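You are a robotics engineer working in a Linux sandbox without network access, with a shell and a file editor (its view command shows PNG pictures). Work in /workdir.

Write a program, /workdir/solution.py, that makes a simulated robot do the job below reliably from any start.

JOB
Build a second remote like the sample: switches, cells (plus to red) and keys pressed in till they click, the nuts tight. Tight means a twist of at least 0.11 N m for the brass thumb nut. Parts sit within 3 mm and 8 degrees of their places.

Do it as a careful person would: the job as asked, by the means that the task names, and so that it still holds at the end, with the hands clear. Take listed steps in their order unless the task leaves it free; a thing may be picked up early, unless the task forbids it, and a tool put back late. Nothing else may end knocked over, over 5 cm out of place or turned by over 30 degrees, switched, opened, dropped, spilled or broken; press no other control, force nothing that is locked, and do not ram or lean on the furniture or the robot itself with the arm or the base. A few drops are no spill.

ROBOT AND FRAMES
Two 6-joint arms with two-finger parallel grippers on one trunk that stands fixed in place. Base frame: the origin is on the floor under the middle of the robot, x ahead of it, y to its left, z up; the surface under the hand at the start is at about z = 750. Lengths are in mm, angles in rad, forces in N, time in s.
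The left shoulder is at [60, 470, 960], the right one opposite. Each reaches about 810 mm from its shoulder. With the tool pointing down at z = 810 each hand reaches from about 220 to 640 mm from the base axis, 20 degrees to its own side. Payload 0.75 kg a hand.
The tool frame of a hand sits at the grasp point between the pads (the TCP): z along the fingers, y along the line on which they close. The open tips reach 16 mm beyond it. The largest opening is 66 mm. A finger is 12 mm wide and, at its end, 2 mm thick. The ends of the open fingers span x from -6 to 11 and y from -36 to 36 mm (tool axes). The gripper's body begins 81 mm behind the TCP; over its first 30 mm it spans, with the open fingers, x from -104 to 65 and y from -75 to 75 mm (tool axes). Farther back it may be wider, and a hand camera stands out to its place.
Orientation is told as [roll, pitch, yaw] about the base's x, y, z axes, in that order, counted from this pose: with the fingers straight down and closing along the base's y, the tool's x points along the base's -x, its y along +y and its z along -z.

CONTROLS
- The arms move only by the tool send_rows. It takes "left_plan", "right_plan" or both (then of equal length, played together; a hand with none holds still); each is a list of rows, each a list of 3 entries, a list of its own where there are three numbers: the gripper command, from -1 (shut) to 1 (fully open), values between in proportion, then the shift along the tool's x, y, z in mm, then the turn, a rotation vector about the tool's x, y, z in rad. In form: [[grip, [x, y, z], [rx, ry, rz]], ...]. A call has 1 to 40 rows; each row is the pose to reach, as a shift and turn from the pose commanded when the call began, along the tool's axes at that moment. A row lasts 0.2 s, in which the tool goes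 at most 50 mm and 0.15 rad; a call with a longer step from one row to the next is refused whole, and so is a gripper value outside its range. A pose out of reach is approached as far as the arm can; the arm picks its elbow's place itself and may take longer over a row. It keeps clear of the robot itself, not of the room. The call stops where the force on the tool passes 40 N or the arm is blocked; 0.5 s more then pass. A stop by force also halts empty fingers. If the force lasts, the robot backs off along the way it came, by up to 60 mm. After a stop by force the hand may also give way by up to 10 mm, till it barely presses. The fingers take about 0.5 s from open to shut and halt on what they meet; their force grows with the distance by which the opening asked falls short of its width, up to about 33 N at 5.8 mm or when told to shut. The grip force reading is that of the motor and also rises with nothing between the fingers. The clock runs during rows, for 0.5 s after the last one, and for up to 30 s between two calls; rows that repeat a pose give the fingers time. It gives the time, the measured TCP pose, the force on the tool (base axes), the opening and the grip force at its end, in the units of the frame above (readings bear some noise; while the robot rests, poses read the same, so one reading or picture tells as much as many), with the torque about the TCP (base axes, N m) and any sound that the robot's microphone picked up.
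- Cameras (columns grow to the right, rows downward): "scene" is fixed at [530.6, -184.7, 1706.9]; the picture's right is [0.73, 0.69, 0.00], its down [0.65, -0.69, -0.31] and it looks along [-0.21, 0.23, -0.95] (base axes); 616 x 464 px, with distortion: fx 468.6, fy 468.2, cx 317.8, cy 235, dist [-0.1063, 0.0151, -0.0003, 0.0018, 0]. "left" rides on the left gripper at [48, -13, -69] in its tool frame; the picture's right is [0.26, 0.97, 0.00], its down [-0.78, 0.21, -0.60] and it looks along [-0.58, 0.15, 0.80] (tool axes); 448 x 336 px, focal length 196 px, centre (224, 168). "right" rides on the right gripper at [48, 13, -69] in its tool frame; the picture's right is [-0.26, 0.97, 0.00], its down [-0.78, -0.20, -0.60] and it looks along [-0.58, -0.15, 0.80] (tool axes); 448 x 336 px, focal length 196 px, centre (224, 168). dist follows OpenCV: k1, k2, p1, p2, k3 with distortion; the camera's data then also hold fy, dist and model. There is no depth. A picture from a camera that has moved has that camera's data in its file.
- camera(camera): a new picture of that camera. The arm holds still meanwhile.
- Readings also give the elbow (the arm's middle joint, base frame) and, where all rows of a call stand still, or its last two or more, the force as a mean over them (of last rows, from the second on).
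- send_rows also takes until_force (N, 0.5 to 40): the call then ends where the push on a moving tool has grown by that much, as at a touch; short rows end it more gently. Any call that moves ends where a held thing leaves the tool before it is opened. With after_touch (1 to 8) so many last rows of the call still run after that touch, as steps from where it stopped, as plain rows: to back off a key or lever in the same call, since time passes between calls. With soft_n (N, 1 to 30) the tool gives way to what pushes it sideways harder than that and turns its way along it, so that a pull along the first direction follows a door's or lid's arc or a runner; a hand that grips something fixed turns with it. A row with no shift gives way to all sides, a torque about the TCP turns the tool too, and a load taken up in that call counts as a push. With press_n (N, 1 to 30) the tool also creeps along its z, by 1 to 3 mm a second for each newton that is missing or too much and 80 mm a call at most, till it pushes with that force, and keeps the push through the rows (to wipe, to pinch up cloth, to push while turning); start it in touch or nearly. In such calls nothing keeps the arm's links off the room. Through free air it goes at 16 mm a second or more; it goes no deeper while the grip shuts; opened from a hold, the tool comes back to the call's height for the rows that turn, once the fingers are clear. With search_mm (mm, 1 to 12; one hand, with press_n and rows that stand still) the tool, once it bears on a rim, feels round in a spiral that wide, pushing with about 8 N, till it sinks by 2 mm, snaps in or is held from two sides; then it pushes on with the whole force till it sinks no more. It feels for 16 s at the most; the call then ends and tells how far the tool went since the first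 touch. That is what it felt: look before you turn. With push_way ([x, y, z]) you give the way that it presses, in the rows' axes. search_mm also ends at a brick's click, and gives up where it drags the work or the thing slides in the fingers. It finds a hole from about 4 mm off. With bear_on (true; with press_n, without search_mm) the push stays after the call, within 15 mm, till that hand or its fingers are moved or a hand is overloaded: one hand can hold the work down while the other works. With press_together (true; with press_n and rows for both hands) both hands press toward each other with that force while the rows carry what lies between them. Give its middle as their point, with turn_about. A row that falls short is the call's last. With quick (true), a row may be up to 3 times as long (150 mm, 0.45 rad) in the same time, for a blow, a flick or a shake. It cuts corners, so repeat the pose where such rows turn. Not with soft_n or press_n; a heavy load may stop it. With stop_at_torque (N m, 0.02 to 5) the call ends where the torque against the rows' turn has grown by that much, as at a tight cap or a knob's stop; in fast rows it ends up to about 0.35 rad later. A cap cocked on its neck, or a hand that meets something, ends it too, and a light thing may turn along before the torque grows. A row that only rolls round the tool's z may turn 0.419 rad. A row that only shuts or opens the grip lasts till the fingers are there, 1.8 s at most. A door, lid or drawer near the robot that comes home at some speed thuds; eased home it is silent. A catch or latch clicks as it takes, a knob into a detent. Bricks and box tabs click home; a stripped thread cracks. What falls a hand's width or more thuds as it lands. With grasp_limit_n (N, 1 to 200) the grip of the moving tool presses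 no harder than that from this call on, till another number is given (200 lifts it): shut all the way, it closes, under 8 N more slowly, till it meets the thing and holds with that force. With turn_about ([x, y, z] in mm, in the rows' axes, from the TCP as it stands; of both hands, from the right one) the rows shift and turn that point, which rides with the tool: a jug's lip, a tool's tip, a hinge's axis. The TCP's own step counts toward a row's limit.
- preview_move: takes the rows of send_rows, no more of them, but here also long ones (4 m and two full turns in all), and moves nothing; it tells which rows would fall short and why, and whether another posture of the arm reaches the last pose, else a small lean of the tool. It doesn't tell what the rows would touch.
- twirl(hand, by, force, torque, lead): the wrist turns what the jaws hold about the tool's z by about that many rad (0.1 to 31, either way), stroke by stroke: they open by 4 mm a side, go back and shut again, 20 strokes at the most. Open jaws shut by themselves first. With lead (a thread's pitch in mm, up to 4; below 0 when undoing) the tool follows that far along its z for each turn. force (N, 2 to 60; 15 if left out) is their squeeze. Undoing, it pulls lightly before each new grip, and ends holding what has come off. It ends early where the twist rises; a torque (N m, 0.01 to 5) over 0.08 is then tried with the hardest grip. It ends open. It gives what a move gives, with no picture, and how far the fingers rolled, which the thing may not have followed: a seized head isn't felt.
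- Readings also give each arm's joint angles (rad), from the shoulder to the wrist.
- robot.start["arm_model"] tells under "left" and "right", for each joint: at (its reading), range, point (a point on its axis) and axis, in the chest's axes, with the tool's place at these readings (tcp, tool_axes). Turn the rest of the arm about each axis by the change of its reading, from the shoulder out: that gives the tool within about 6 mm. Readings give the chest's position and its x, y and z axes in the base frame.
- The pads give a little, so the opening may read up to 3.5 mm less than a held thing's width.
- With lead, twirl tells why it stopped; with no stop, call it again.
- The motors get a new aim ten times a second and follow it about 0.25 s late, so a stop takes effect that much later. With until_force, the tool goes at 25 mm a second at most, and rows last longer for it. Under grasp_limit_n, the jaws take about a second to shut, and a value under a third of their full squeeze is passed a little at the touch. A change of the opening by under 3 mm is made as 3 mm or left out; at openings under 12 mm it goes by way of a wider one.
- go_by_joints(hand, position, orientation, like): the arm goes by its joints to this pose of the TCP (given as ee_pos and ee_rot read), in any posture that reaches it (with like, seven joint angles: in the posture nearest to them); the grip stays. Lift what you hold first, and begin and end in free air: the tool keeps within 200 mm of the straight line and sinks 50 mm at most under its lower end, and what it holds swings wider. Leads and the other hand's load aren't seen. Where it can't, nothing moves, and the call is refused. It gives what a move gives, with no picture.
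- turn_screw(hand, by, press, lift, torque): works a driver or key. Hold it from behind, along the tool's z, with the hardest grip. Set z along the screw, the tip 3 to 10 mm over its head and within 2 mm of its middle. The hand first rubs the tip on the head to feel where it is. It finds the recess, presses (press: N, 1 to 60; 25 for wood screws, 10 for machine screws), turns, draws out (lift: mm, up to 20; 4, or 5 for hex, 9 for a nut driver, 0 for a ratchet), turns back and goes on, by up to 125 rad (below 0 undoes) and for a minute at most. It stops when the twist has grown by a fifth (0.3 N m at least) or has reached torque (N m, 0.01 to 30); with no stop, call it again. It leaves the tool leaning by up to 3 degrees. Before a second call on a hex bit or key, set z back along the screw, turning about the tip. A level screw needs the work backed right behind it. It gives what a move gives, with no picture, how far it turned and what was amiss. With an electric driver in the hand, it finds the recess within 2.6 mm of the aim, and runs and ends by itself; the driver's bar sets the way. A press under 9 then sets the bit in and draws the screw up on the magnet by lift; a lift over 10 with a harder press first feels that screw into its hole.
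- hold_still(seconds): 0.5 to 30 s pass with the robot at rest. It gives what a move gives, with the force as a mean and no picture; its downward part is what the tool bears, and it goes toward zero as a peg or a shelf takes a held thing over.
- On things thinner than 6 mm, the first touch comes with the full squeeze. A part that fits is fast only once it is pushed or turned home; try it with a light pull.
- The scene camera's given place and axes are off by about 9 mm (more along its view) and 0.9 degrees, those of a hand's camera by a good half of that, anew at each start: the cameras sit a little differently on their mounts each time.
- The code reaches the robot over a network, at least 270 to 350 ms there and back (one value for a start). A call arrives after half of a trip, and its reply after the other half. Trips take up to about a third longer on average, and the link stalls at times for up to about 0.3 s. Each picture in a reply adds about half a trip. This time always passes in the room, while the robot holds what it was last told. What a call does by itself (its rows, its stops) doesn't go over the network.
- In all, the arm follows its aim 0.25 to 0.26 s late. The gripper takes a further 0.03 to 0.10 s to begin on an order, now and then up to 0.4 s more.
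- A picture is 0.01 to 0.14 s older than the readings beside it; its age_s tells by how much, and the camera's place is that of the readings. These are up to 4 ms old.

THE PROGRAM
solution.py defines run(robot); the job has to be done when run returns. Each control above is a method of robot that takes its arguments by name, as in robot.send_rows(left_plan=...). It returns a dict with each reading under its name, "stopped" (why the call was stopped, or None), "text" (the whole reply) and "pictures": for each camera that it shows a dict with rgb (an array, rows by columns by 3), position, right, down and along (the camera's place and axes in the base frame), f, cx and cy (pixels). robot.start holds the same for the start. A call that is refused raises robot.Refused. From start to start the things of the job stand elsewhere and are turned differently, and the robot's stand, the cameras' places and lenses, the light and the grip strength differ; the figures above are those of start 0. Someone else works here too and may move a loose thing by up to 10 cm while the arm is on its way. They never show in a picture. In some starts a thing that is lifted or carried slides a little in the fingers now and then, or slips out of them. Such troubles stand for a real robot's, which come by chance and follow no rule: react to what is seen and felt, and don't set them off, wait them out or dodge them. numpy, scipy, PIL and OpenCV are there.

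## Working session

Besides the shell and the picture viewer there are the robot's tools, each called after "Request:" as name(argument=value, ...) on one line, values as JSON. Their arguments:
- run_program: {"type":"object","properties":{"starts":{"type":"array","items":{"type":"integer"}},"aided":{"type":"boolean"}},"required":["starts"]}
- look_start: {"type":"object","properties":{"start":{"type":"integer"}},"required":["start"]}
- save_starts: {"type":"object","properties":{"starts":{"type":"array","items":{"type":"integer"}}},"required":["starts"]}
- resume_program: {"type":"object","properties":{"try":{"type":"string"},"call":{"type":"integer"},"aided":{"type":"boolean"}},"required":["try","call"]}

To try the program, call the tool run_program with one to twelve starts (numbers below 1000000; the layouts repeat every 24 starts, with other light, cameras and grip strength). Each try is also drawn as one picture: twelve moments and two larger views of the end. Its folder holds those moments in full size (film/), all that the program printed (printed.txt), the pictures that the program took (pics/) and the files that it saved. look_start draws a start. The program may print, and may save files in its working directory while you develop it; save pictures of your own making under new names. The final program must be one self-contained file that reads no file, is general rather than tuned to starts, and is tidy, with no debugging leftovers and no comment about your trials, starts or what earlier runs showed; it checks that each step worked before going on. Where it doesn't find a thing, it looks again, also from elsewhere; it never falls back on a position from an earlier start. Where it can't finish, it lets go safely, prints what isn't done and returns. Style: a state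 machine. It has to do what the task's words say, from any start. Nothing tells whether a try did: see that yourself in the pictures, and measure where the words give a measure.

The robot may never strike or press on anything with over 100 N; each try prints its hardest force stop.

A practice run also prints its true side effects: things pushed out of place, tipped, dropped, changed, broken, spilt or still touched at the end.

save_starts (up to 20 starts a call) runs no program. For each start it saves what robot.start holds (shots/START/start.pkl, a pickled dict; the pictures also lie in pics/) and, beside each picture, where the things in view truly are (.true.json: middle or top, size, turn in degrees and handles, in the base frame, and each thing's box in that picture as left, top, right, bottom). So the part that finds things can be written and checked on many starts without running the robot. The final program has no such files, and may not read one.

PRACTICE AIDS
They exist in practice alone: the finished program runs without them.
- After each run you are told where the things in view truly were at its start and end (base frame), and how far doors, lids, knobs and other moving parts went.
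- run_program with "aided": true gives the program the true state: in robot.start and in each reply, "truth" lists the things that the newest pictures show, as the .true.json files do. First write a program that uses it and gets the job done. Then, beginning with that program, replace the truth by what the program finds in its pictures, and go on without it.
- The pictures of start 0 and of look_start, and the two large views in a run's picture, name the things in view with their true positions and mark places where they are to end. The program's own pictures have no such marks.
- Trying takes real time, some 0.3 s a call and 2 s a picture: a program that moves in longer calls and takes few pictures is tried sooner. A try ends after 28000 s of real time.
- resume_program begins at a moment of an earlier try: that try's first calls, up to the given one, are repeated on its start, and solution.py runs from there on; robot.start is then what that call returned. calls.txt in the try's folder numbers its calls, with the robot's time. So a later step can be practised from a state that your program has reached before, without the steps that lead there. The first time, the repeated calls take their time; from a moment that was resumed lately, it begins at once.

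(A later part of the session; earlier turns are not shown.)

```bash
cd /workdir; cat src/10_base.py src/20_arm.py
```

```text
"""Builds a second remote like the sample.

Lengths are in mm, angles in rad and forces in N. Poses are 4 x 4 matrices in the frame of the
project board: the origin is the middle of its top, y runs along it and z points up. A step is a
small change of a pose: a shift, then a turn about the pose's own origin, both in board axes.
"""
import itertools
from collections import Counter

import cv2
import numpy as np
from scipy.linalg import block_diag
from scipy.spatial import ConvexHull
from scipy.spatial.transform import Rotation


# ---------------------------------------------------------------------------- geometry

X, Y, Z = np.eye(3)


class Setback(Exception):
    """A step did not work."""


def unit(vector):
    return vector / (np.linalg.norm(vector, axis=-1, keepdims=True) + 1e-12)


def spin(vector):
    """The rotation matrices of rotation vectors."""
    vector = np.array(vector, float)
    return Rotation.from_rotvec(vector.reshape(-1, 3)).as_matrix().reshape(vector.shape + (3,))


def spin_of(axes):
    return Rotation.from_matrix(axes).as_rotvec()


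def frame(position=(0, 0, 0), axes=np.eye(3)):
    position, axes = np.asarray(position, float), np.asarray(axes, float)
    pose = np.zeros(np.broadcast_shapes(position.shape[:-1], axes.shape[:-2]) + (4, 4))
    pose[..., :3, :3], pose[..., :3, 3], pose[..., 3, 3] = axes, position, 1
    return pose


def inverse(pose):
    axes = np.swapaxes(pose[..., :3, :3], -1, -2)
    return frame(-(axes @ pose[..., :3, 3:])[..., 0], axes)


def carry(pose, points):
    """Points given in the pose's own frame, seen from outside."""
    return np.asarray(points, float) @ np.swapaxes(pose[..., :3, :3], -1, -2) + pose[..., None, :3, 3]


def shifted(pose, shift):
    return frame(pose[..., :3, 3] + shift, pose[..., :3, :3])


def stepped(pose, step):
    return frame(pose[:3, 3] + step[:3], spin(step[3:]) @ pose[:3, :3])


def step_between(start, end):
    return np.r_[end[:3, 3] - start[:3, 3], spin_of(end[:3, :3] @ start[:3, :3].T)]


def spread(shift, turn):
    """The covariance of a step with these standard deviations."""
    return np.diag(np.r_[np.ones(3) * shift, np.ones(3) * turn] ** 2)


def box(x, y, z):
    return np.array(list(itertools.product(x, y, z)), float)


def drum(radius, low, high, sides=20):
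    """The corners of a round piece about the z axis."""
    angles = np.arange(sides) * 2 * np.pi / sides
    return np.array([(radius * np.cos(a), radius * np.sin(a), z) for z in (low, high) for a in angles])


def robust_solve(slopes, offsets, weights, prior, prior_step, scales):
    """The step that best explains the offsets (px), ignoring strays, and its covariance."""
    known = np.linalg.inv(prior)
    step = np.zeros(len(prior))
    for scale in scales:
        trust = weights / (1 + ((offsets - slopes @ step) / scale) ** 2) ** 2 / np.maximum(scale, .6) ** 2
        covariance = np.linalg.inv(slopes.T @ (slopes * trust[:, None]) + known)
        step = covariance @ (slopes.T @ (trust * offsets) + known @ prior_step)
    return step, covariance


# ---------------------------------------------------------------------------- the arms

POINT_DOWN = np.diag([-1., 1., -1.])
JOINT_LOW = np.array([-1.6, -1.2, .45, -2.0, .35, -2.9])
JOINT_HIGH = np.array([2.0, 1.17, 2.9, 2.0, 2.1, 2.9])
UPPER_ARM, FOREARM, HAND = np.array([59.55, 0, 300]), 300., 200.
TIP = np.array([4.8, 0, 16])                    # middle of the finger tips, in the tool frame
WIDEST = 66.
STIFFNESS = np.array([43, 265, 227, 100, 100, 30]) * 1000.     # of the joints, in N mm per rad


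def shoulder(side):
    return np.array([60., 470. * side, 960.])


def chain(side, joints):
    """The joints' points and axes and the tool's pose, in the base frame."""
    turns = spin(np.array([-side * Z, Y, Y, -side * Z, Y, -side * Z]) * joints[:, None])
    links = list(itertools.accumulate(turns, np.matmul))
    elbow = shoulder(side) + links[1] @ UPPER_ARM
    wrist = elbow + FOREARM * links[2][:, 2]
    points = np.array([shoulder(side)] * 2 + [elbow] + [wrist] * 3)
    axes = np.array([-side * Z, links[1][:, 1], links[2][:, 1],
                     -side * links[3][:, 2], links[4][:, 1], -side * links[5][:, 2]])
    return points, axes, frame(wrist + HAND * links[5][:, 2], links[5])


def jacobian(side, joints):
    points, axes, tool = chain(side, joints)
    return np.vstack([np.cross(axes, tool[:3, 3] - points).T, axes.T])


def joints_at(side, tool):
    """The joint angles for tool poses in the base frame; a stretched elbow where out of reach."""
    wrist = tool[..., :3, 3] - HAND * tool[..., :3, 2] - shoulder(side)
    upper, crook = np.linalg.norm(UPPER_ARM), np.arctan2(UPPER_ARM[0], UPPER_ARM[2])
    bend = np.arccos(np.clip(((wrist ** 2).sum(-1) - upper ** 2 - FOREARM ** 2) / (2 * upper * FOREARM), -1, 1))
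    heading = np.arctan2(wrist[..., 1], wrist[..., 0])
    lean = (np.arctan2(np.hypot(wrist[..., 0], wrist[..., 1]), wrist[..., 2]) - crook
            - np.arctan2(FOREARM * np.sin(bend), upper + FOREARM * np.cos(bend)))
    rest = spin(-(lean + bend + crook)[..., None] * Y) @ spin(-heading[..., None] * Z) @ tool[..., :3, :3]
    return np.stack([-side * heading, lean, bend + crook,
                     -side * np.arctan2(rest[..., 1, 2], rest[..., 0, 2]),
                     np.arccos(np.clip(rest[..., 2, 2], -1, 1)),
                     -side * np.arctan2(rest[..., 2, 1], -rest[..., 2, 0])], -1)


def friction_band(side, joints):
    """Where each joint rests from its command: the middle and half the width of that band."""
    lever = -jacobian(side, joints)[2] / 500
    middle = np.array([0, 26.2 * lever[1], 6.2, 15.9 * lever[3], 13.5 * lever[4], -1])
    half = np.array([3., 6.5 + 14.5 * lever[1], 7.5, 2., 4., 2.5])
    return middle / 1000, half / 1000


class Calibration:
    """A Kalman filter for where the tool truly is on the board, given the joints as read.

    Its state: the board's place and turn in the base frame (4), each joint's offset, sag and
    gain (18), and a remainder that holds only near the posture of the last picture (6).
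    """
    REMAINDER = spread(.7, .003)

    def __init__(self, side, board, doubt):
        self.side = side
        self.state = np.r_[board, np.zeros(24)]
        joint_doubt = np.r_[[.02] * 3, [.05] * 3, [.01] * 6, [.005] * 6]
        self.covariance = np.diag(np.r_[doubt, joint_doubt, np.sqrt(np.diag(self.REMAINDER))] ** 2)
        self.posture = np.full(6, 9.)

    @property
    def board(self):
        return frame(self.state[:3], spin(self.state[3] * Z))

    def terms(self, joints):
        points, axes, tool = chain(self.side, joints)
        lever = np.cross(axes, points - tool[:3, 3] + 110 * tool[:3, 2])[:, 2] / 300
        return np.hstack([np.eye(6), np.diag(lever), np.diag(joints - [.7, 0, 1.7, 0, 1.2, 0])])

    def nearness(self, joints):
        return np.exp(-((joints - self.posture) ** 2).sum() / .3)

    def tool(self, joints):
        true_joints = joints + self.terms(joints) @ self.state[4:22]
        pose = inverse(self.board) @ chain(self.side, true_joints)[2]
        return stepped(pose, self.nearness(joints) * self.state[22:])

    def rough_joints(self, tool):
        return joints_at(self.side, self.board @ tool) - self.state[4:10]

    def joints(self, tool):
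        aim = joints = self.rough_joints(tool)
        for _ in range(3):
            miss = aim - self.rough_joints(self.tool(joints))
            joints = joints + (miss + np.pi) % (2 * np.pi) - np.pi
        return joints

    def expect(self, joints):
        """The tool's pose and its covariance, before a picture is taken."""
        near = self.nearness(joints)
        fade = np.r_[np.ones(22), np.full(6, near)]
        self.state *= fade
        self.covariance *= np.outer(fade, fade)
        self.covariance[22:, 22:] += (1 - near ** 2) * self.REMAINDER + spread(.2, .001)
        self.posture = joints
        tool = self.tool(joints)
        to_board = np.kron(np.eye(2), self.board[:3, :3].T)
        self.slopes = np.c_[-to_board[:, :3], -np.r_[np.cross(Z, tool[:3, 3]), Z],
                            to_board @ jacobian(self.side, joints) @ self.terms(joints), np.eye(6)]
        return tool, self.slopes @ self.covariance @ self.slopes.T

    def learn(self, step, covariance):
        """Takes in what the picture made of the expected pose."""
        expected = self.slopes @ self.covariance @ self.slopes.T
        gain = self.covariance @ self.slopes.T @ np.linalg.inv(expected)
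        self.state += gain @ step
        self.covariance -= gain @ (expected - covariance) @ gain.T


class Arm:
    """Moves one arm, allowing for the sag and the friction of its joints."""

    def __init__(self, robot, name):
        self.robot, self.name = robot, name
        self.side = 1 if name == "left" else -1
        self.calibration = None
        self.grip = WIDEST
        self.heard = ""
        self.load = np.zeros((0, 3))            # the corners of the part that it holds, in the tool frame
        self.take_in(robot.start)
        self.reset_command()
        along = unit(np.array([-.577, .153 * self.side, .802]))
        down = unit(np.cross(along, [.258 * self.side, .966, 0]))
        self.mount = frame([47.8, -12.7 * self.side, -69.6], np.c_[np.cross(down, along), down, along])

    def take_in(self, reply):
        self.reply = reply
        self.heard += str(reply.get("heard", ""))
        axes = Rotation.from_euler("xyz", reply[self.name + "_ee_rot"]).as_matrix() @ POINT_DOWN
        self.joints = joints_at(self.side, frame(reply[self.name + "_ee_pos"], axes))
        self.opening = reply[self.name + "_grip_width"]
        self.force = np.array(reply.get(self.name + "_mean force", reply[self.name + "_ft_force"]))
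        self.twist = -axes[:, 2] @ reply[self.name + "_ft_torque"]      # N m against a turn about the tool's z

    @property
    def tool(self):
        return self.calibration.tool(self.joints)

    def send(self, commands, grips=None, **options):
        """Plays joint commands, one a row, with more rows put in where a step is too long."""
        poses, openings = [], []
        for joints, grip in zip(commands, np.broadcast_to(self.grip if grips is None else grips, len(commands))):
            last = poses[-1] if poses else self.command
            step = step_between(last, chain(self.side, joints)[2])
            only_rolls = np.linalg.norm(np.r_[step[:3], np.cross(step[3:], last[:3, 2])]) < 1e-6
            count = 1 + int(max(np.linalg.norm(step[:3]) / 49, np.linalg.norm(step[3:]) / (.41 if only_rolls else .148)))
            poses += [stepped(last, step * (k + 1) / count) for k in range(count)]
            openings += [grip] * count
        for first in range(0, len(poses), 40):
            relative = inverse(self.command) @ np.array(poses[first:first + 40])
            rows = [[float(2 * grip / WIDEST - 1), pose[:3, 3].tolist(), spin_of(pose[:3, :3]).tolist()]
                    for pose, grip in zip(relative, openings[first:])]
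            self.take_in(self.robot.send_rows(**{self.name + "_plan": rows}, **options))
            self.command, self.grip = poses[first + len(rows) - 1], openings[first + len(rows) - 1]
            if self.reply["stopped"]:
                self.reset_command()
                if "now the measured one" in self.reply["stopped"]:
                    self.command = chain(self.side, self.joints)[2]
                raise Setback(f"the {self.name} arm was {self.reply['stopped']}")
            if "out of reach" in self.reply["text"]:
                self.reset_command()

    def reset_command(self, share=1.):
        """Shifts the pose believed to be commanded toward the one that the joints' rest points to."""
        resting = chain(self.side, self.joints - friction_band(self.side, self.joints)[0])[2]
        self.command = resting if share == 1 else stepped(self.command, share * step_between(self.command, resting))
        self.trust = 1 if share == 1 else self.trust + 1

    def follow(self, path, grip=None):
        """Draws the joints along a path through free air."""
        self.send(self.leading(path), grip)
        self.reset_command(max(1 / (self.trust + .5), .25))

    def leading(self, path):
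        """The commands that draw the joints along a path and then leave them at rest there."""
        commands, lead = [], np.zeros(6)
        for before, joints in zip([self.joints] + list(path), path):
            middle, half = friction_band(self.side, joints)
            lead = np.clip(lead + (joints - before) / .0015, -1, 1)
            commands.append(joints - middle + lead * half)
        return commands + [commands[-1]] * 2 + [path[-1] - middle]

    def line(self, start, goal, pace):
        step = step_between(start, goal)
        count = 1 + int(max(np.linalg.norm(step[:3]) / pace, np.linalg.norm(step[3:]) / .1))
        return [self.calibration.joints(stepped(start, step * (k + 1) / count)) for k in range(count)]

    def move(self, goal, pace=10., grip=None):
        """Goes straight to a pose, pace mm a row."""
        self.follow(self.line(self.tool, goal, pace), grip)

    def miss(self, goal):
        """How far the load, or else the finger tips, are along each axis from where they would be at the goal."""
        points = self.load if len(self.load) else [TIP]
        return np.abs(carry(goal, points) - carry(self.tool, points)).max(0)

    def settle(self, goal, tolerance=(.5, .5, 1.), tries=4):
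        for _ in range(tries):
            if (self.miss(goal) < tolerance).all():
                break
            self.move(goal)

    def set_grip(self, opening, rows=1, **options):
        self.send([joints_at(self.side, self.command)] * rows, opening, **options)

    def lower(self, goal, pace=2.):
        """Goes straight to a pose; what is in the way is pressed lightly, as the joints are soft."""
        self.send(self.leading(self.line(self.tool, goal, pace))[:-1])

    def tip_slopes(self):
        """The finger tips' step for a turn of each joint."""
        slopes = np.kron(np.eye(2), self.calibration.board[:3, :3].T) @ jacobian(self.side, self.joints)
        slopes[:3] += np.cross(slopes[3:].T, self.tool[:3, :3] @ TIP).T
        return slopes

    def pressing(self, force):
        """The command with which the tips press straight down where they are."""
        middle, half = friction_band(self.side, self.joints)
        levers = -self.tip_slopes()[2]
        return self.joints - middle + levers * force / STIFFNESS + .7 * half * np.clip(levers * force / 300, -1, 1)

    def press(self, force, aside=(0, 0)):
        self.send([self.pressing(force) + np.linalg.solve(self.tip_slopes(), np.r_[aside, 0, 0, 0, 0])] * 2)

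    def relax(self):
        """Takes all push off the joints."""
        self.send([self.pressing(0)])

    def roll(self, turn, pace):
        """Turns the wrist alone, clockwise as seen from behind, pace rad a row at the most."""
        turns = np.linspace(0, turn, 2 + int(abs(turn) / pace))[1:]
        self.send(joints_at(self.side, self.command) - np.outer(turns, self.side * np.eye(6)[5]))
```

```bash
cd /workdir; cat src/30_view.py src/40_board.py
```

```text
# ---------------------------------------------------------------------------- pictures

# A finger is made of two convex pieces; y counts outward from half the opening.
FINGER = [np.array([(10.8, 0, 16), (-1.2, 0, 16), (8.8, 2.2, 16), (-1.2, 2.2, 16), (20.3, 5.5, -38.7),
                    (20.3, 24.6, -38.7), (-25, 7, -54), (-25, 26, -54)]),
          np.array([(x, y, z) for x, z in [(20.3, -38.7), (25.3, -44), (27.7, -48.5), (27.2, -52), (25, -55.3),
                                           (19.5, -64), (-25, -54), (-25, -81)] for y in (1.6 - .1 * z, 28)])]
# The straight stretches of its outline: from, to, and a point inside the finger.
FINGER_EDGES = np.array([[(8.9, 3.0, 14), (14.8, 14.5, -14), (5, 3, 0)],
                         [(8.4, 0, 16.1), (1.2, 0, 16), (5, 3, 0)],
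                         [(-2.2, .3, 13), (-18, 4.8, -32), (5, 3, 0)]])


def on_finger(points, side, opening):
    return (points + Y * opening / 2) * [1, side, 1]


def blurred(image, width):
    return cv2.GaussianBlur(image, (0, 0), width)


def specks(image):
    return blurred(image, .9) - blurred(image, 3.)


def picture_pose(picture):
    axes = np.c_[picture["right"], picture["down"], picture["along"]]
    return frame(picture["position"], Rotation.from_matrix(axes).as_matrix())


class View:
    """A picture, with the pose of its camera."""

    def __init__(self, picture, pose):
        self.rgb = picture["rgb"].astype(np.float32)
        self.focal = np.array([picture["f"], picture.get("fy", picture["f"])])
        self.centre = np.array([picture["cx"], picture["cy"]])
        self.lens = picture.get("dist")
        self.pose = pose
        self.free = np.ones(self.rgb.shape[:2], np.uint8)
        self.white = np.full(3, np.percentile(self.rgb, 85), np.float32)
        self.layers = {}

    @property
    def position(self):
        return self.pose[:3, 3]

    def project(self, points):
        local = (points - self.position) @ self.pose[:3, :3]
        flat = local[..., :2] / np.maximum(local[..., 2:], 1.)
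        if self.lens is not None:
            square = np.minimum((flat ** 2).sum(-1, keepdims=True), 1.5)
            flat = flat * (1 + self.lens[0] * square + self.lens[1] * square ** 2)
        return flat * self.focal + self.centre

    def ground(self, pixels, height):
        """Where the rays through these pixels meet a level plane."""
        rays = np.c_[(pixels - self.centre) / self.focal, np.ones(len(pixels))] @ self.pose[:3, :3].T
        return self.position + rays * (height - self.position[2]) / np.minimum(rays[:, 2:], -1e-3)

    def slopes(self, points, normals, pivot):
        """By how many px the points move along their normals for a step about the pivot."""
        local = (points - self.position) @ self.pose[:3, :3]
        across = np.c_[normals, -(normals * local[:, :2]).sum(1) / local[:, 2]] / local[:, 2:]
        shift = self.focal[0] * across @ self.pose[:3, :3].T
        return np.c_[shift, np.cross(points - pivot, shift)]

    def sample(self, image, pixels, border=cv2.BORDER_REPLICATE):
        if not pixels.size:
            return np.zeros(pixels.shape[:-1] + image.shape[2:], image.dtype)
        flat = np.clip(pixels.reshape(-1, 2) - .5, -9, 9999).astype(np.float32)
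        rows = np.resize(flat, (len(flat) // 1024 + 1, min(1024, len(flat)), 2))
        values = cv2.remap(image, rows, None, cv2.INTER_LINEAR, borderMode=border)
        return values.reshape((-1,) + image.shape[2:])[:len(flat)].reshape(pixels.shape[:-1] + image.shape[2:])

    def shows(self, pixels):
        return self.sample(self.free, pixels, cv2.BORDER_CONSTANT) > 0

    def cover(self, corners, margin=3):
        """Marks the pixels behind a convex piece as hidden."""
        hull = np.int32(cv2.convexHull(np.float32(np.clip(self.project(corners), -4000, 4000))))
        cv2.fillConvexPoly(self.free, hull, 0)
        cv2.polylines(self.free, [hull], True, 0, 2 * margin)

    def layer(self, name):
        """A picture in which things of one kind stand out; a clear edge is a step of about 1."""
        if name not in self.layers:
            red, green, blue = np.moveaxis(self.rgb / self.white, -1, 0)
            grey = (red + green + blue) / 3
            self.layers[name] = {
                "light": lambda: 1.5 * np.minimum(blue, 1.1),
                "shade": lambda: np.log(grey + .05),
                "dark": lambda: -1.8 * np.sqrt(grey + .01),
                "pale green": lambda: 4 * (green - blue) / (grey + .2),
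                "not green": lambda: 4 * (blue - green) / (grey + .2),
                "green": lambda: 2.5 * (green - red) / (grey + .3),
                "red": lambda: 1.5 * (red - green) / (grey + .3),
                "blue": lambda: 3 * (blue - green) / (grey + .3),
                "yellow": lambda: 1.5 * (red - blue) / (grey + .3),
                "rivet": lambda: 4 * specks(self.layer("shade")) * np.clip(5 * (.7 - blurred(grey, 3)), 0, 1),
                "button": lambda: 6 * specks(self.layer("red")),
                "bore": lambda: (5 * (blurred(self.layer("shade"), 4) - blurred(self.layer("shade"), 2))
                                 * np.clip(6 * blurred(self.layer("yellow"), 4) - 2.5, 0, 1)),
            }[name]()
        return self.layers[name]

    def gradient(self, name, blur):
        """The layer's slopes as step heights, with none along the board's rim and the fingers."""
        if (name, blur) not in self.layers:
            image = blurred(self.layer(name), blur) * np.float32(2.5 * np.hypot(blur, .9))
            keep = cv2.erode(self.free, np.ones((3, 3)))
            if name == "dark":
                keep = keep & ~self.rim(int(2 * blur + 3))
            self.layers[name, blur] = np.dstack(np.gradient(image)[::-1]) * keep[..., None]
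        return self.layers[name, blur]

    def rim(self, width):
        """The pixels on the board's rim."""
        drawn = np.zeros_like(self.free)
        for side in np.split(RIM_POINTS, np.flatnonzero(np.diff(RIM_NORMALS, axis=0).any(1)) + 1):
            ahead = side[(side - self.position) @ self.pose[:3, 2] > 30]
            cv2.polylines(drawn, [np.int32(8 * self.project(ahead) - 4)], False, 1, width, shift=3)
        return drawn

    def profiles(self, layer, pixels, normals, reach, length=1.5):
        """The layer across edges, in half-pixel steps to 4 px beyond the reach."""
        across = np.arange(-2 * reach - 8, 2 * reach + 9) / 2
        along = np.multiply.outer(np.ones(len(pixels)) * length, [-1, -.5, 0, .5, 1])
        tangents = normals[:, ::-1] * [1, -1]
        places = (pixels[:, None, None] + across[:, None] * normals[:, None, None]
                  + along[:, :, None, None] * tangents[:, None, None])
        values = self.sample(self.layer(layer), places).mean(1)
        values = cv2.GaussianBlur(values, (5, 1), .8) if len(values) else values
        return lambda shift: values[:, 8 + shift:values.shape[1] - 8 + shift]

    def peaks(self, response, pixels, normals, reach):
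        """The offset (px) and the height of the best peak of each response within its reach."""
        middle = response.shape[1] // 2
        across = (np.arange(response.shape[1]) - middle) / 2
        score = response * np.exp(-.5 * (across / np.reshape(reach, (-1, 1))) ** 2)
        crest = (response[:, 1:-1] >= response[:, :-2]) & (response[:, 1:-1] > response[:, 2:])
        crest &= np.abs(across[1:-1]) <= np.reshape(reach, (-1, 1))
        best, rows = np.argmax(score[:, 1:-1] * crest, 1), np.arange(len(response))
        before, top, after = (response[rows, best + k] for k in range(3))
        offsets = across[best + 1] + np.clip((after - before) / (4 * (2 * top - before - after) + 1e-9), -.25, .25)
        return offsets, top * crest[rows, best] * self.shows(pixels + offsets[:, None] * normals)

    def normals(self, points, tangents, outward):
        """The pixels of points on edges, the edges' normals there and their px per mm outward."""
        pixels = self.project(points)
        normals = unit(self.project(points + tangents) - pixels)[:, ::-1] * [1, -1]
        scale = ((self.project(points + outward) - pixels) * normals).sum(1)
        return pixels, normals * np.sign(scale)[:, None], np.abs(scale)

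    def outline(self, corners, spacing=3.):
        """Points along the outline of a convex piece, and the outward normals in the picture."""
        pixels = self.project(corners)
        order = cv2.convexHull(np.float32(pixels), returnPoints=False)[:, 0]
        sides = pixels[np.roll(order, -1)] - pixels[order]
        lengths = np.minimum(np.linalg.norm(sides, axis=1), 900)
        ends = np.cumsum(lengths)
        marks = np.arange(spacing / 2, ends[-1], spacing)
        side = np.searchsorted(ends, marks)
        share = 1 - (ends[side] - marks) / lengths[side]
        points = corners[order][side] + share[:, None] * (corners[np.roll(order, -1)] - corners[order])[side]
        return points, unit(sides)[side][:, ::-1] * [1, -1]


def fit_mount(mount, shots):
    """The camera's pose on the hand, from the fingers' outlines in pictures with their openings."""
    shares = np.linspace(0, 1, 14)[:, None, None]
    best_count, best_mount = 0, mount
    for first in [(0, 0, 0), (6, 0, 0), (-6, 0, 0), (0, 6, 0), (0, -6, 0), (0, 0, 6), (0, 0, -6)]:
        pose = shifted(mount, first)
        for reach in (24, 12, 6, 3, 2):
            found = []
            for (view, opening), side in itertools.product(shots, (-1, 1)):
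                start, end, core = np.moveaxis(on_finger(FINGER_EDGES, side, opening), 1, 0)
                points = (start + shares * (end - start)).reshape(-1, 3)
                tangents, inward = np.tile(unit(end - start), (14, 1)), np.tile(core, (14, 1)) - points
                view.pose = pose
                pixels, normals, _ = view.normals(points, tangents, -unit(inward))
                at = view.profiles("light", pixels, normals, reach)
                response = (at(2) - at(-2)) * (at(-6) < .6) * (np.abs(at(7) - at(5)) < .12)
                offsets, heights = view.peaks(response, pixels, normals, reach)
                found.append(np.c_[-view.slopes(points, normals, pose[:3, 3]), offsets, heights][heights > .2])
            found = np.vstack(found)
            weights = np.minimum(found[:, 7], .6) / len(shots)
            step, _ = robust_solve(found[:, :6], found[:, 6], weights, spread(5, .01), step_between(pose, mount),
                                   np.geomspace(reach, max(.4, reach / 5), 6))
            pose = stepped(pose, step)
        count = (np.abs(found[:, 6] - found[:, :6] @ step) < .5).sum()
        if count > best_count:
            best_count, best_mount = count, pose
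    if best_count < 30 * len(shots):
        raise Setback("the fingers' outlines are not clear")
    return best_mount


# ---------------------------------------------------------------------------- the board and the case

BOARD = np.array([105.5, 420.])                 # half the board's width and length
SHEET = np.array([104.2, 418.7])                # the same for the light sheet on it
TABLE = -9.                                     # the table's top
GRID_X = -83.8 + 19.72 * np.arange(10)
GRID_Y = np.array([-397.9, -378.3, -358.8, -338.7, -319.1, -298.5, -278.7, -259.1, -238.9, -219.4, -199.6,
                   -179.0, -159.4, -139.3, -119.8, -100.1, -79.4, -59.7, -40.0, -20.1, -.4, 20.3, 40.0, 59.5,
                   79.6, 99.3, 119.8, 139.8, 159.4, 179.4, 198.9, 218.6, 239.5, 259.2, 278.9, 298.6, 318.3,
                   339.3, 358.9, 378.3, 398.2])


def with_normals(*groups):
    return (np.vstack([points for points, _ in groups]),
            np.vstack([np.tile(normal, (len(points), 1)) for points, normal in groups]))


GRID_POINTS, GRID_NORMALS = with_normals((box(GRID_X, np.arange(-395, 400, 10), [0]), X),
                                         (box(np.arange(-90, 100, 10), GRID_Y, [0]), Y))
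RIM_POINTS, RIM_NORMALS = with_normals(
    *[(box([side * SHEET[0]], np.linspace(-416, 416, 140), [0]), side * X) for side in (-1, 1)],
    *[(box(np.linspace(-102, 102, 52), [side * SHEET[1]], [0]), side * Y) for side in (-1, 1)])

# The case, in its own frame: the cell holders lie on its -x side, with their red ends toward -y.
CASE_BASE = box((-55, 55), (-91.9, 91.9), (3.4, 8))
CASE_LABELS = [(box((-45, -33), (y - 2, y + 2), [23.3]), colour)
               for y, colour in [(62.6, "blue"), (5.25, "red"), (-5.25, "blue"), (-62.6, "red")]]
CASE_WALLS = [box((x - 1.85, x + 1.85), (y - 23, y + 23), (12.8, 15.4)) for x in (-48, -30) for y in (-34, 34)]
HOLDER_X, HOLDER_Y = -39., (34., -34.)
PLATE_X, POST_Y = 16., (77., -77.)
SOCKET_X, SOCKET_Y = (32.75, -.75), (51., 17., -17., -51.)
CASE_FLOOR, SOCKET_RIM, POST_TOP, STUD_TOP = 9.5, 15.4, 28.5, 44.5


class Case:
    """Where a case stands, and the covariance of its x, y and turn."""

    def __init__(self, pose):
        self.pose, self.first_pose, self.doubt = pose, pose, np.zeros((3, 3))
        self.lost = False                       # whether a picture has shown that it stands there no more
        self.unsettle(1)

    def unsettle(self, shift):
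        """Allows for its having been pushed about that far."""
        self.doubt = self.doubt + np.diag([shift, shift, shift / 100]) ** 2

    def swing(self, pivot, turn):
        """Allows for its having been turned about a place, by about that angle."""
        step = turn * np.r_[np.cross(Z, self.pose[:3, 3] - pivot)[:2], 1]
        self.pose, self.doubt = level_stepped(self.pose, step), self.doubt + np.outer(step, step)


def hues(colours):
    """For white-balanced colours: red less green and green less blue, as shares of the brightest."""
    return -np.diff(colours, axis=-1) / (colours.max(-1, keepdims=True) + .02)


def is_colour(colours, name):
    known = {"grey": (0, 0), "wood": (.08, .17), "pale green": (-.14, .2), "orange": (.3, .17), "brass": (.27, .52),
             "blue": (-.16, -.47), "red": (.6, .03), "green": (-.48, .38)}
    nearest = np.linalg.norm(hues(colours)[..., None, :] - np.array(list(known.values())), axis=-1).argmin(-1)
    dark = (colours.max(-1) < .55) & (nearest <= 2) | (colours.max(-1) < .25)
    return dark if name == "black" else (nearest == list(known).index(name)) & ~dark


def colour_share(views, points, colour):
    """How much of what the views show at these points has this colour."""
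    shown = [view.sample(view.rgb / view.white, pixels)[view.shows(pixels)]
             for view in views for pixels in [view.project(points)]]
    return is_colour(np.vstack(shown), colour).mean() if sum(map(len, shown)) else 0.


def label_share(views, case, farthest=330):
    """How much of a case's labels the views show in their colours; not a number if they cannot tell."""
    shown = []
    for view, (label, colour) in itertools.product(views, CASE_LABELS):
        points = carry(case, label.mean(0) + box((-4, 4), (-1, 0, 1), [0]))
        way, pixels = view.position - points[0], view.project(points)
        if np.linalg.norm(way) < min(farthest, 1.8 * way[2]):
            shown += list(view.sample(view.layer(colour), pixels)[view.shows(pixels)] > .3)
    return np.mean(shown) if len(shown) >= 12 else np.nan


def oblong_pattern(half, cell):
    """Weights that favour a filled oblong with nothing like it round about."""
    inner = np.full(np.int32(half * 2 / cell) - 8, .15, np.float32)
    return np.pad(np.pad(inner, 4, constant_values=1), 4, constant_values=-1.3)


def locate_board(picture):
    """The board's middle and turn in the base frame, from the scene camera."""
    view = View(picture, picture_pose(picture))
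    red, green, blue = np.moveaxis(view.rgb + 10, -1, 0)
    pale = np.clip(blue / np.percentile(blue, 97), 0, 1) * np.clip(blue / red, 0, 1) ** 2
    cell, height, best = 4., 750 - TABLE, (-np.inf, None)
    across, along = np.meshgrid(np.arange(-450, 450, cell), np.arange(-900, 900, cell), indexing="ij")
    pattern = oblong_pattern(BOARD, cell)
    for turn in np.radians(np.arange(-20, 21)):
        board = frame([400, 120, height], spin(turn * Z))
        pixels = view.project(carry(board, np.stack([across, along, 0 * along], -1)))
        level = (view.sample(pale, pixels) - .45) * view.shows(pixels)
        _, score, _, (column, row) = cv2.minMaxLoc(cv2.filter2D(np.clip(level, -.2, .2), -1, pattern))
        if score > best[0]:
            middle = carry(board, [[across[row, column], along[row, column], 0]])[0]
            best = score, np.r_[middle, turn]
    if best[0] < 250:
        raise Setback("the scene camera does not show the board")
    return best[1]


def balance(view):
    """Takes the board's colour in this picture for white."""
    pixels = view.project(GRID_POINTS)
    colours = view.sample(view.rgb, pixels[view.shows(pixels)])
    colours = colours[(colours[:, 2] > .8 * colours[:, :2].max(1)) & (colours[:, 2] > 70)]
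    if len(colours) > 20:
        view.white = np.median(colours[colours[:, 2] >= np.percentile(colours[:, 2], 40)], 0)
        view.layers.clear()
    return len(colours) > 20


def board_marks(view, pivot, doubt):
    """Rows of slopes, offset and weight for the grid lines and the rim that a picture shows."""
    rows = []
    for points, outward, is_grid in ((GRID_POINTS, GRID_NORMALS, True), (RIM_POINTS, RIM_NORMALS, False)):
        seen = view.shows(view.project(points)) & ((points - view.position) @ view.pose[:3, 2] > 30)
        points, outward = points[seen], outward[seen]
        pixels, normals, scale = view.normals(points, np.cross(outward, Z), outward)
        slopes = -view.slopes(points, normals, pivot)
        reach = np.clip(3 * np.sqrt((slopes @ doubt * slopes).sum(1)), 2, 60)
        use = (scale > .45) & (reach < 9 * scale) if is_grid else scale > .25
        if not use.any():
            continue
        points, pixels, normals, slopes, reach = (a[use] for a in (points, pixels, normals, slopes, reach))
        length = 3 * np.linalg.norm(view.project(points + np.cross(outward[use], Z)) - pixels, axis=1)
        at = view.profiles("shade" if is_grid else "light", pixels, normals, int(reach.max() + 1), length)
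        if is_grid:
            dip = (at(-5) + at(5)) / 2 - at(0)
            response = dip / .02 * (np.abs(at(-5) - at(5)) < .05) * (at(0) > -.7) * (dip < .15)
        else:
            tint = view.profiles("yellow", pixels, normals, int(reach.max() + 1), length)(-7)
            response = (at(-2) - at(2)) / .35 * (at(-7) > .75) * (at(7) < .65 * at(-7)) * (np.abs(tint) < .12)
        offsets, heights = view.peaks(response, pixels, normals, reach)
        rows.append(np.c_[slopes, offsets, np.minimum(heights, 1.5) * (.5 if is_grid else .25)][heights > .3])
    return np.vstack(rows + [np.zeros((0, 8))])


def case_marks(view, case, pivot, margin):
    """The same for the case's outline, labels and holder walls, with the slopes for its own step."""
    rows = []
    pieces = [(CASE_BASE, "pale green", 3.)] + [(*label, 1.5) for label in CASE_LABELS]
    for corners, layer, spacing in pieces + [(wall, "not green", 4.) for wall in CASE_WALLS]:
        corners = carry(case, corners)
        if ((corners - view.position) @ view.pose[:3, 2]).min() < 15:
            continue
        points, normals = view.outline(corners, spacing)
        pixels = view.project(points)
        use = view.shows(pixels) & (np.linalg.norm(points - view.position, axis=1) < 320)
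        points, pixels, normals = points[use], pixels[use], normals[use]
        reach = np.clip(margin * view.focal[0] / ((points - view.position) @ view.pose[:3, 2]), 2, 36)
        at = view.profiles(layer, pixels, normals, int(reach.max(initial=0) + 1))
        offsets, heights = view.peaks(at(-2) - at(2), pixels, normals, reach)
        rows.append(np.c_[-view.slopes(points, normals, pivot), view.slopes(points, normals, case[:3, 3])[:, [0, 1, 5]],
                          offsets, .5 * np.minimum(heights, .6)][heights > .2])
    return np.vstack(rows + [np.zeros((0, 11))])


def place_camera(view, mount, tool, doubt, case, first):
    """Fits the tool's pose, and the case's place with it, to a picture.

    Returns the step from the expected tool pose and that of the case (x, y, turn) as one
    vector, its covariance, and how many marks agree on the board and on the case.
    """
    prior = block_diag(doubt, case.doubt if case else np.eye(3))
    total, covariance, agreeing = np.r_[first, 0, 0, 0], prior, (0, 0)
    for _ in range(8):
        pose = stepped(tool, total[:6])
        view.pose = pose @ mount
        rows = np.insert(board_marks(view, pose[:3, 3], covariance[:6, :6]), [6] * 3, 0, 1)
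        if case:
            margin = 2 * np.sqrt(np.diag(covariance)[[0, 1, 6, 7]].sum())
            rows = np.vstack([rows, case_marks(view, level_stepped(case.pose, total[6:]), pose[:3, 3], margin)])
        if len(rows) < 12:
            break
        widest = max(1.5 * np.percentile(np.abs(rows[:, 9]), 85), 1.)
        step, fitted = robust_solve(rows[:, :9], rows[:, 9], rows[:, 10], prior, -total,
                                    np.geomspace(widest, max(.4, widest / 8), 6))
        total = total + step
        fits, on_case = np.abs(rows[:, 9] - rows[:, :9] @ step) < .6, rows[:, 6:9].any(1)
        agreeing = (fits & ~on_case).sum(), (fits & on_case).sum()
        settled = np.abs(rows[:, :9] @ step).max() < .4
        covariance = 4 * fitted + (0 if settled else .12) * covariance
        if settled:
            break
    view.pose = stepped(tool, total[:6]) @ mount
    return total, np.linalg.inv(np.linalg.inv(covariance) + np.linalg.inv(prior)), agreeing


def level_stepped(pose, step):
    return stepped(pose, np.r_[step[:2], 0, 0, 0, step[2]])
```

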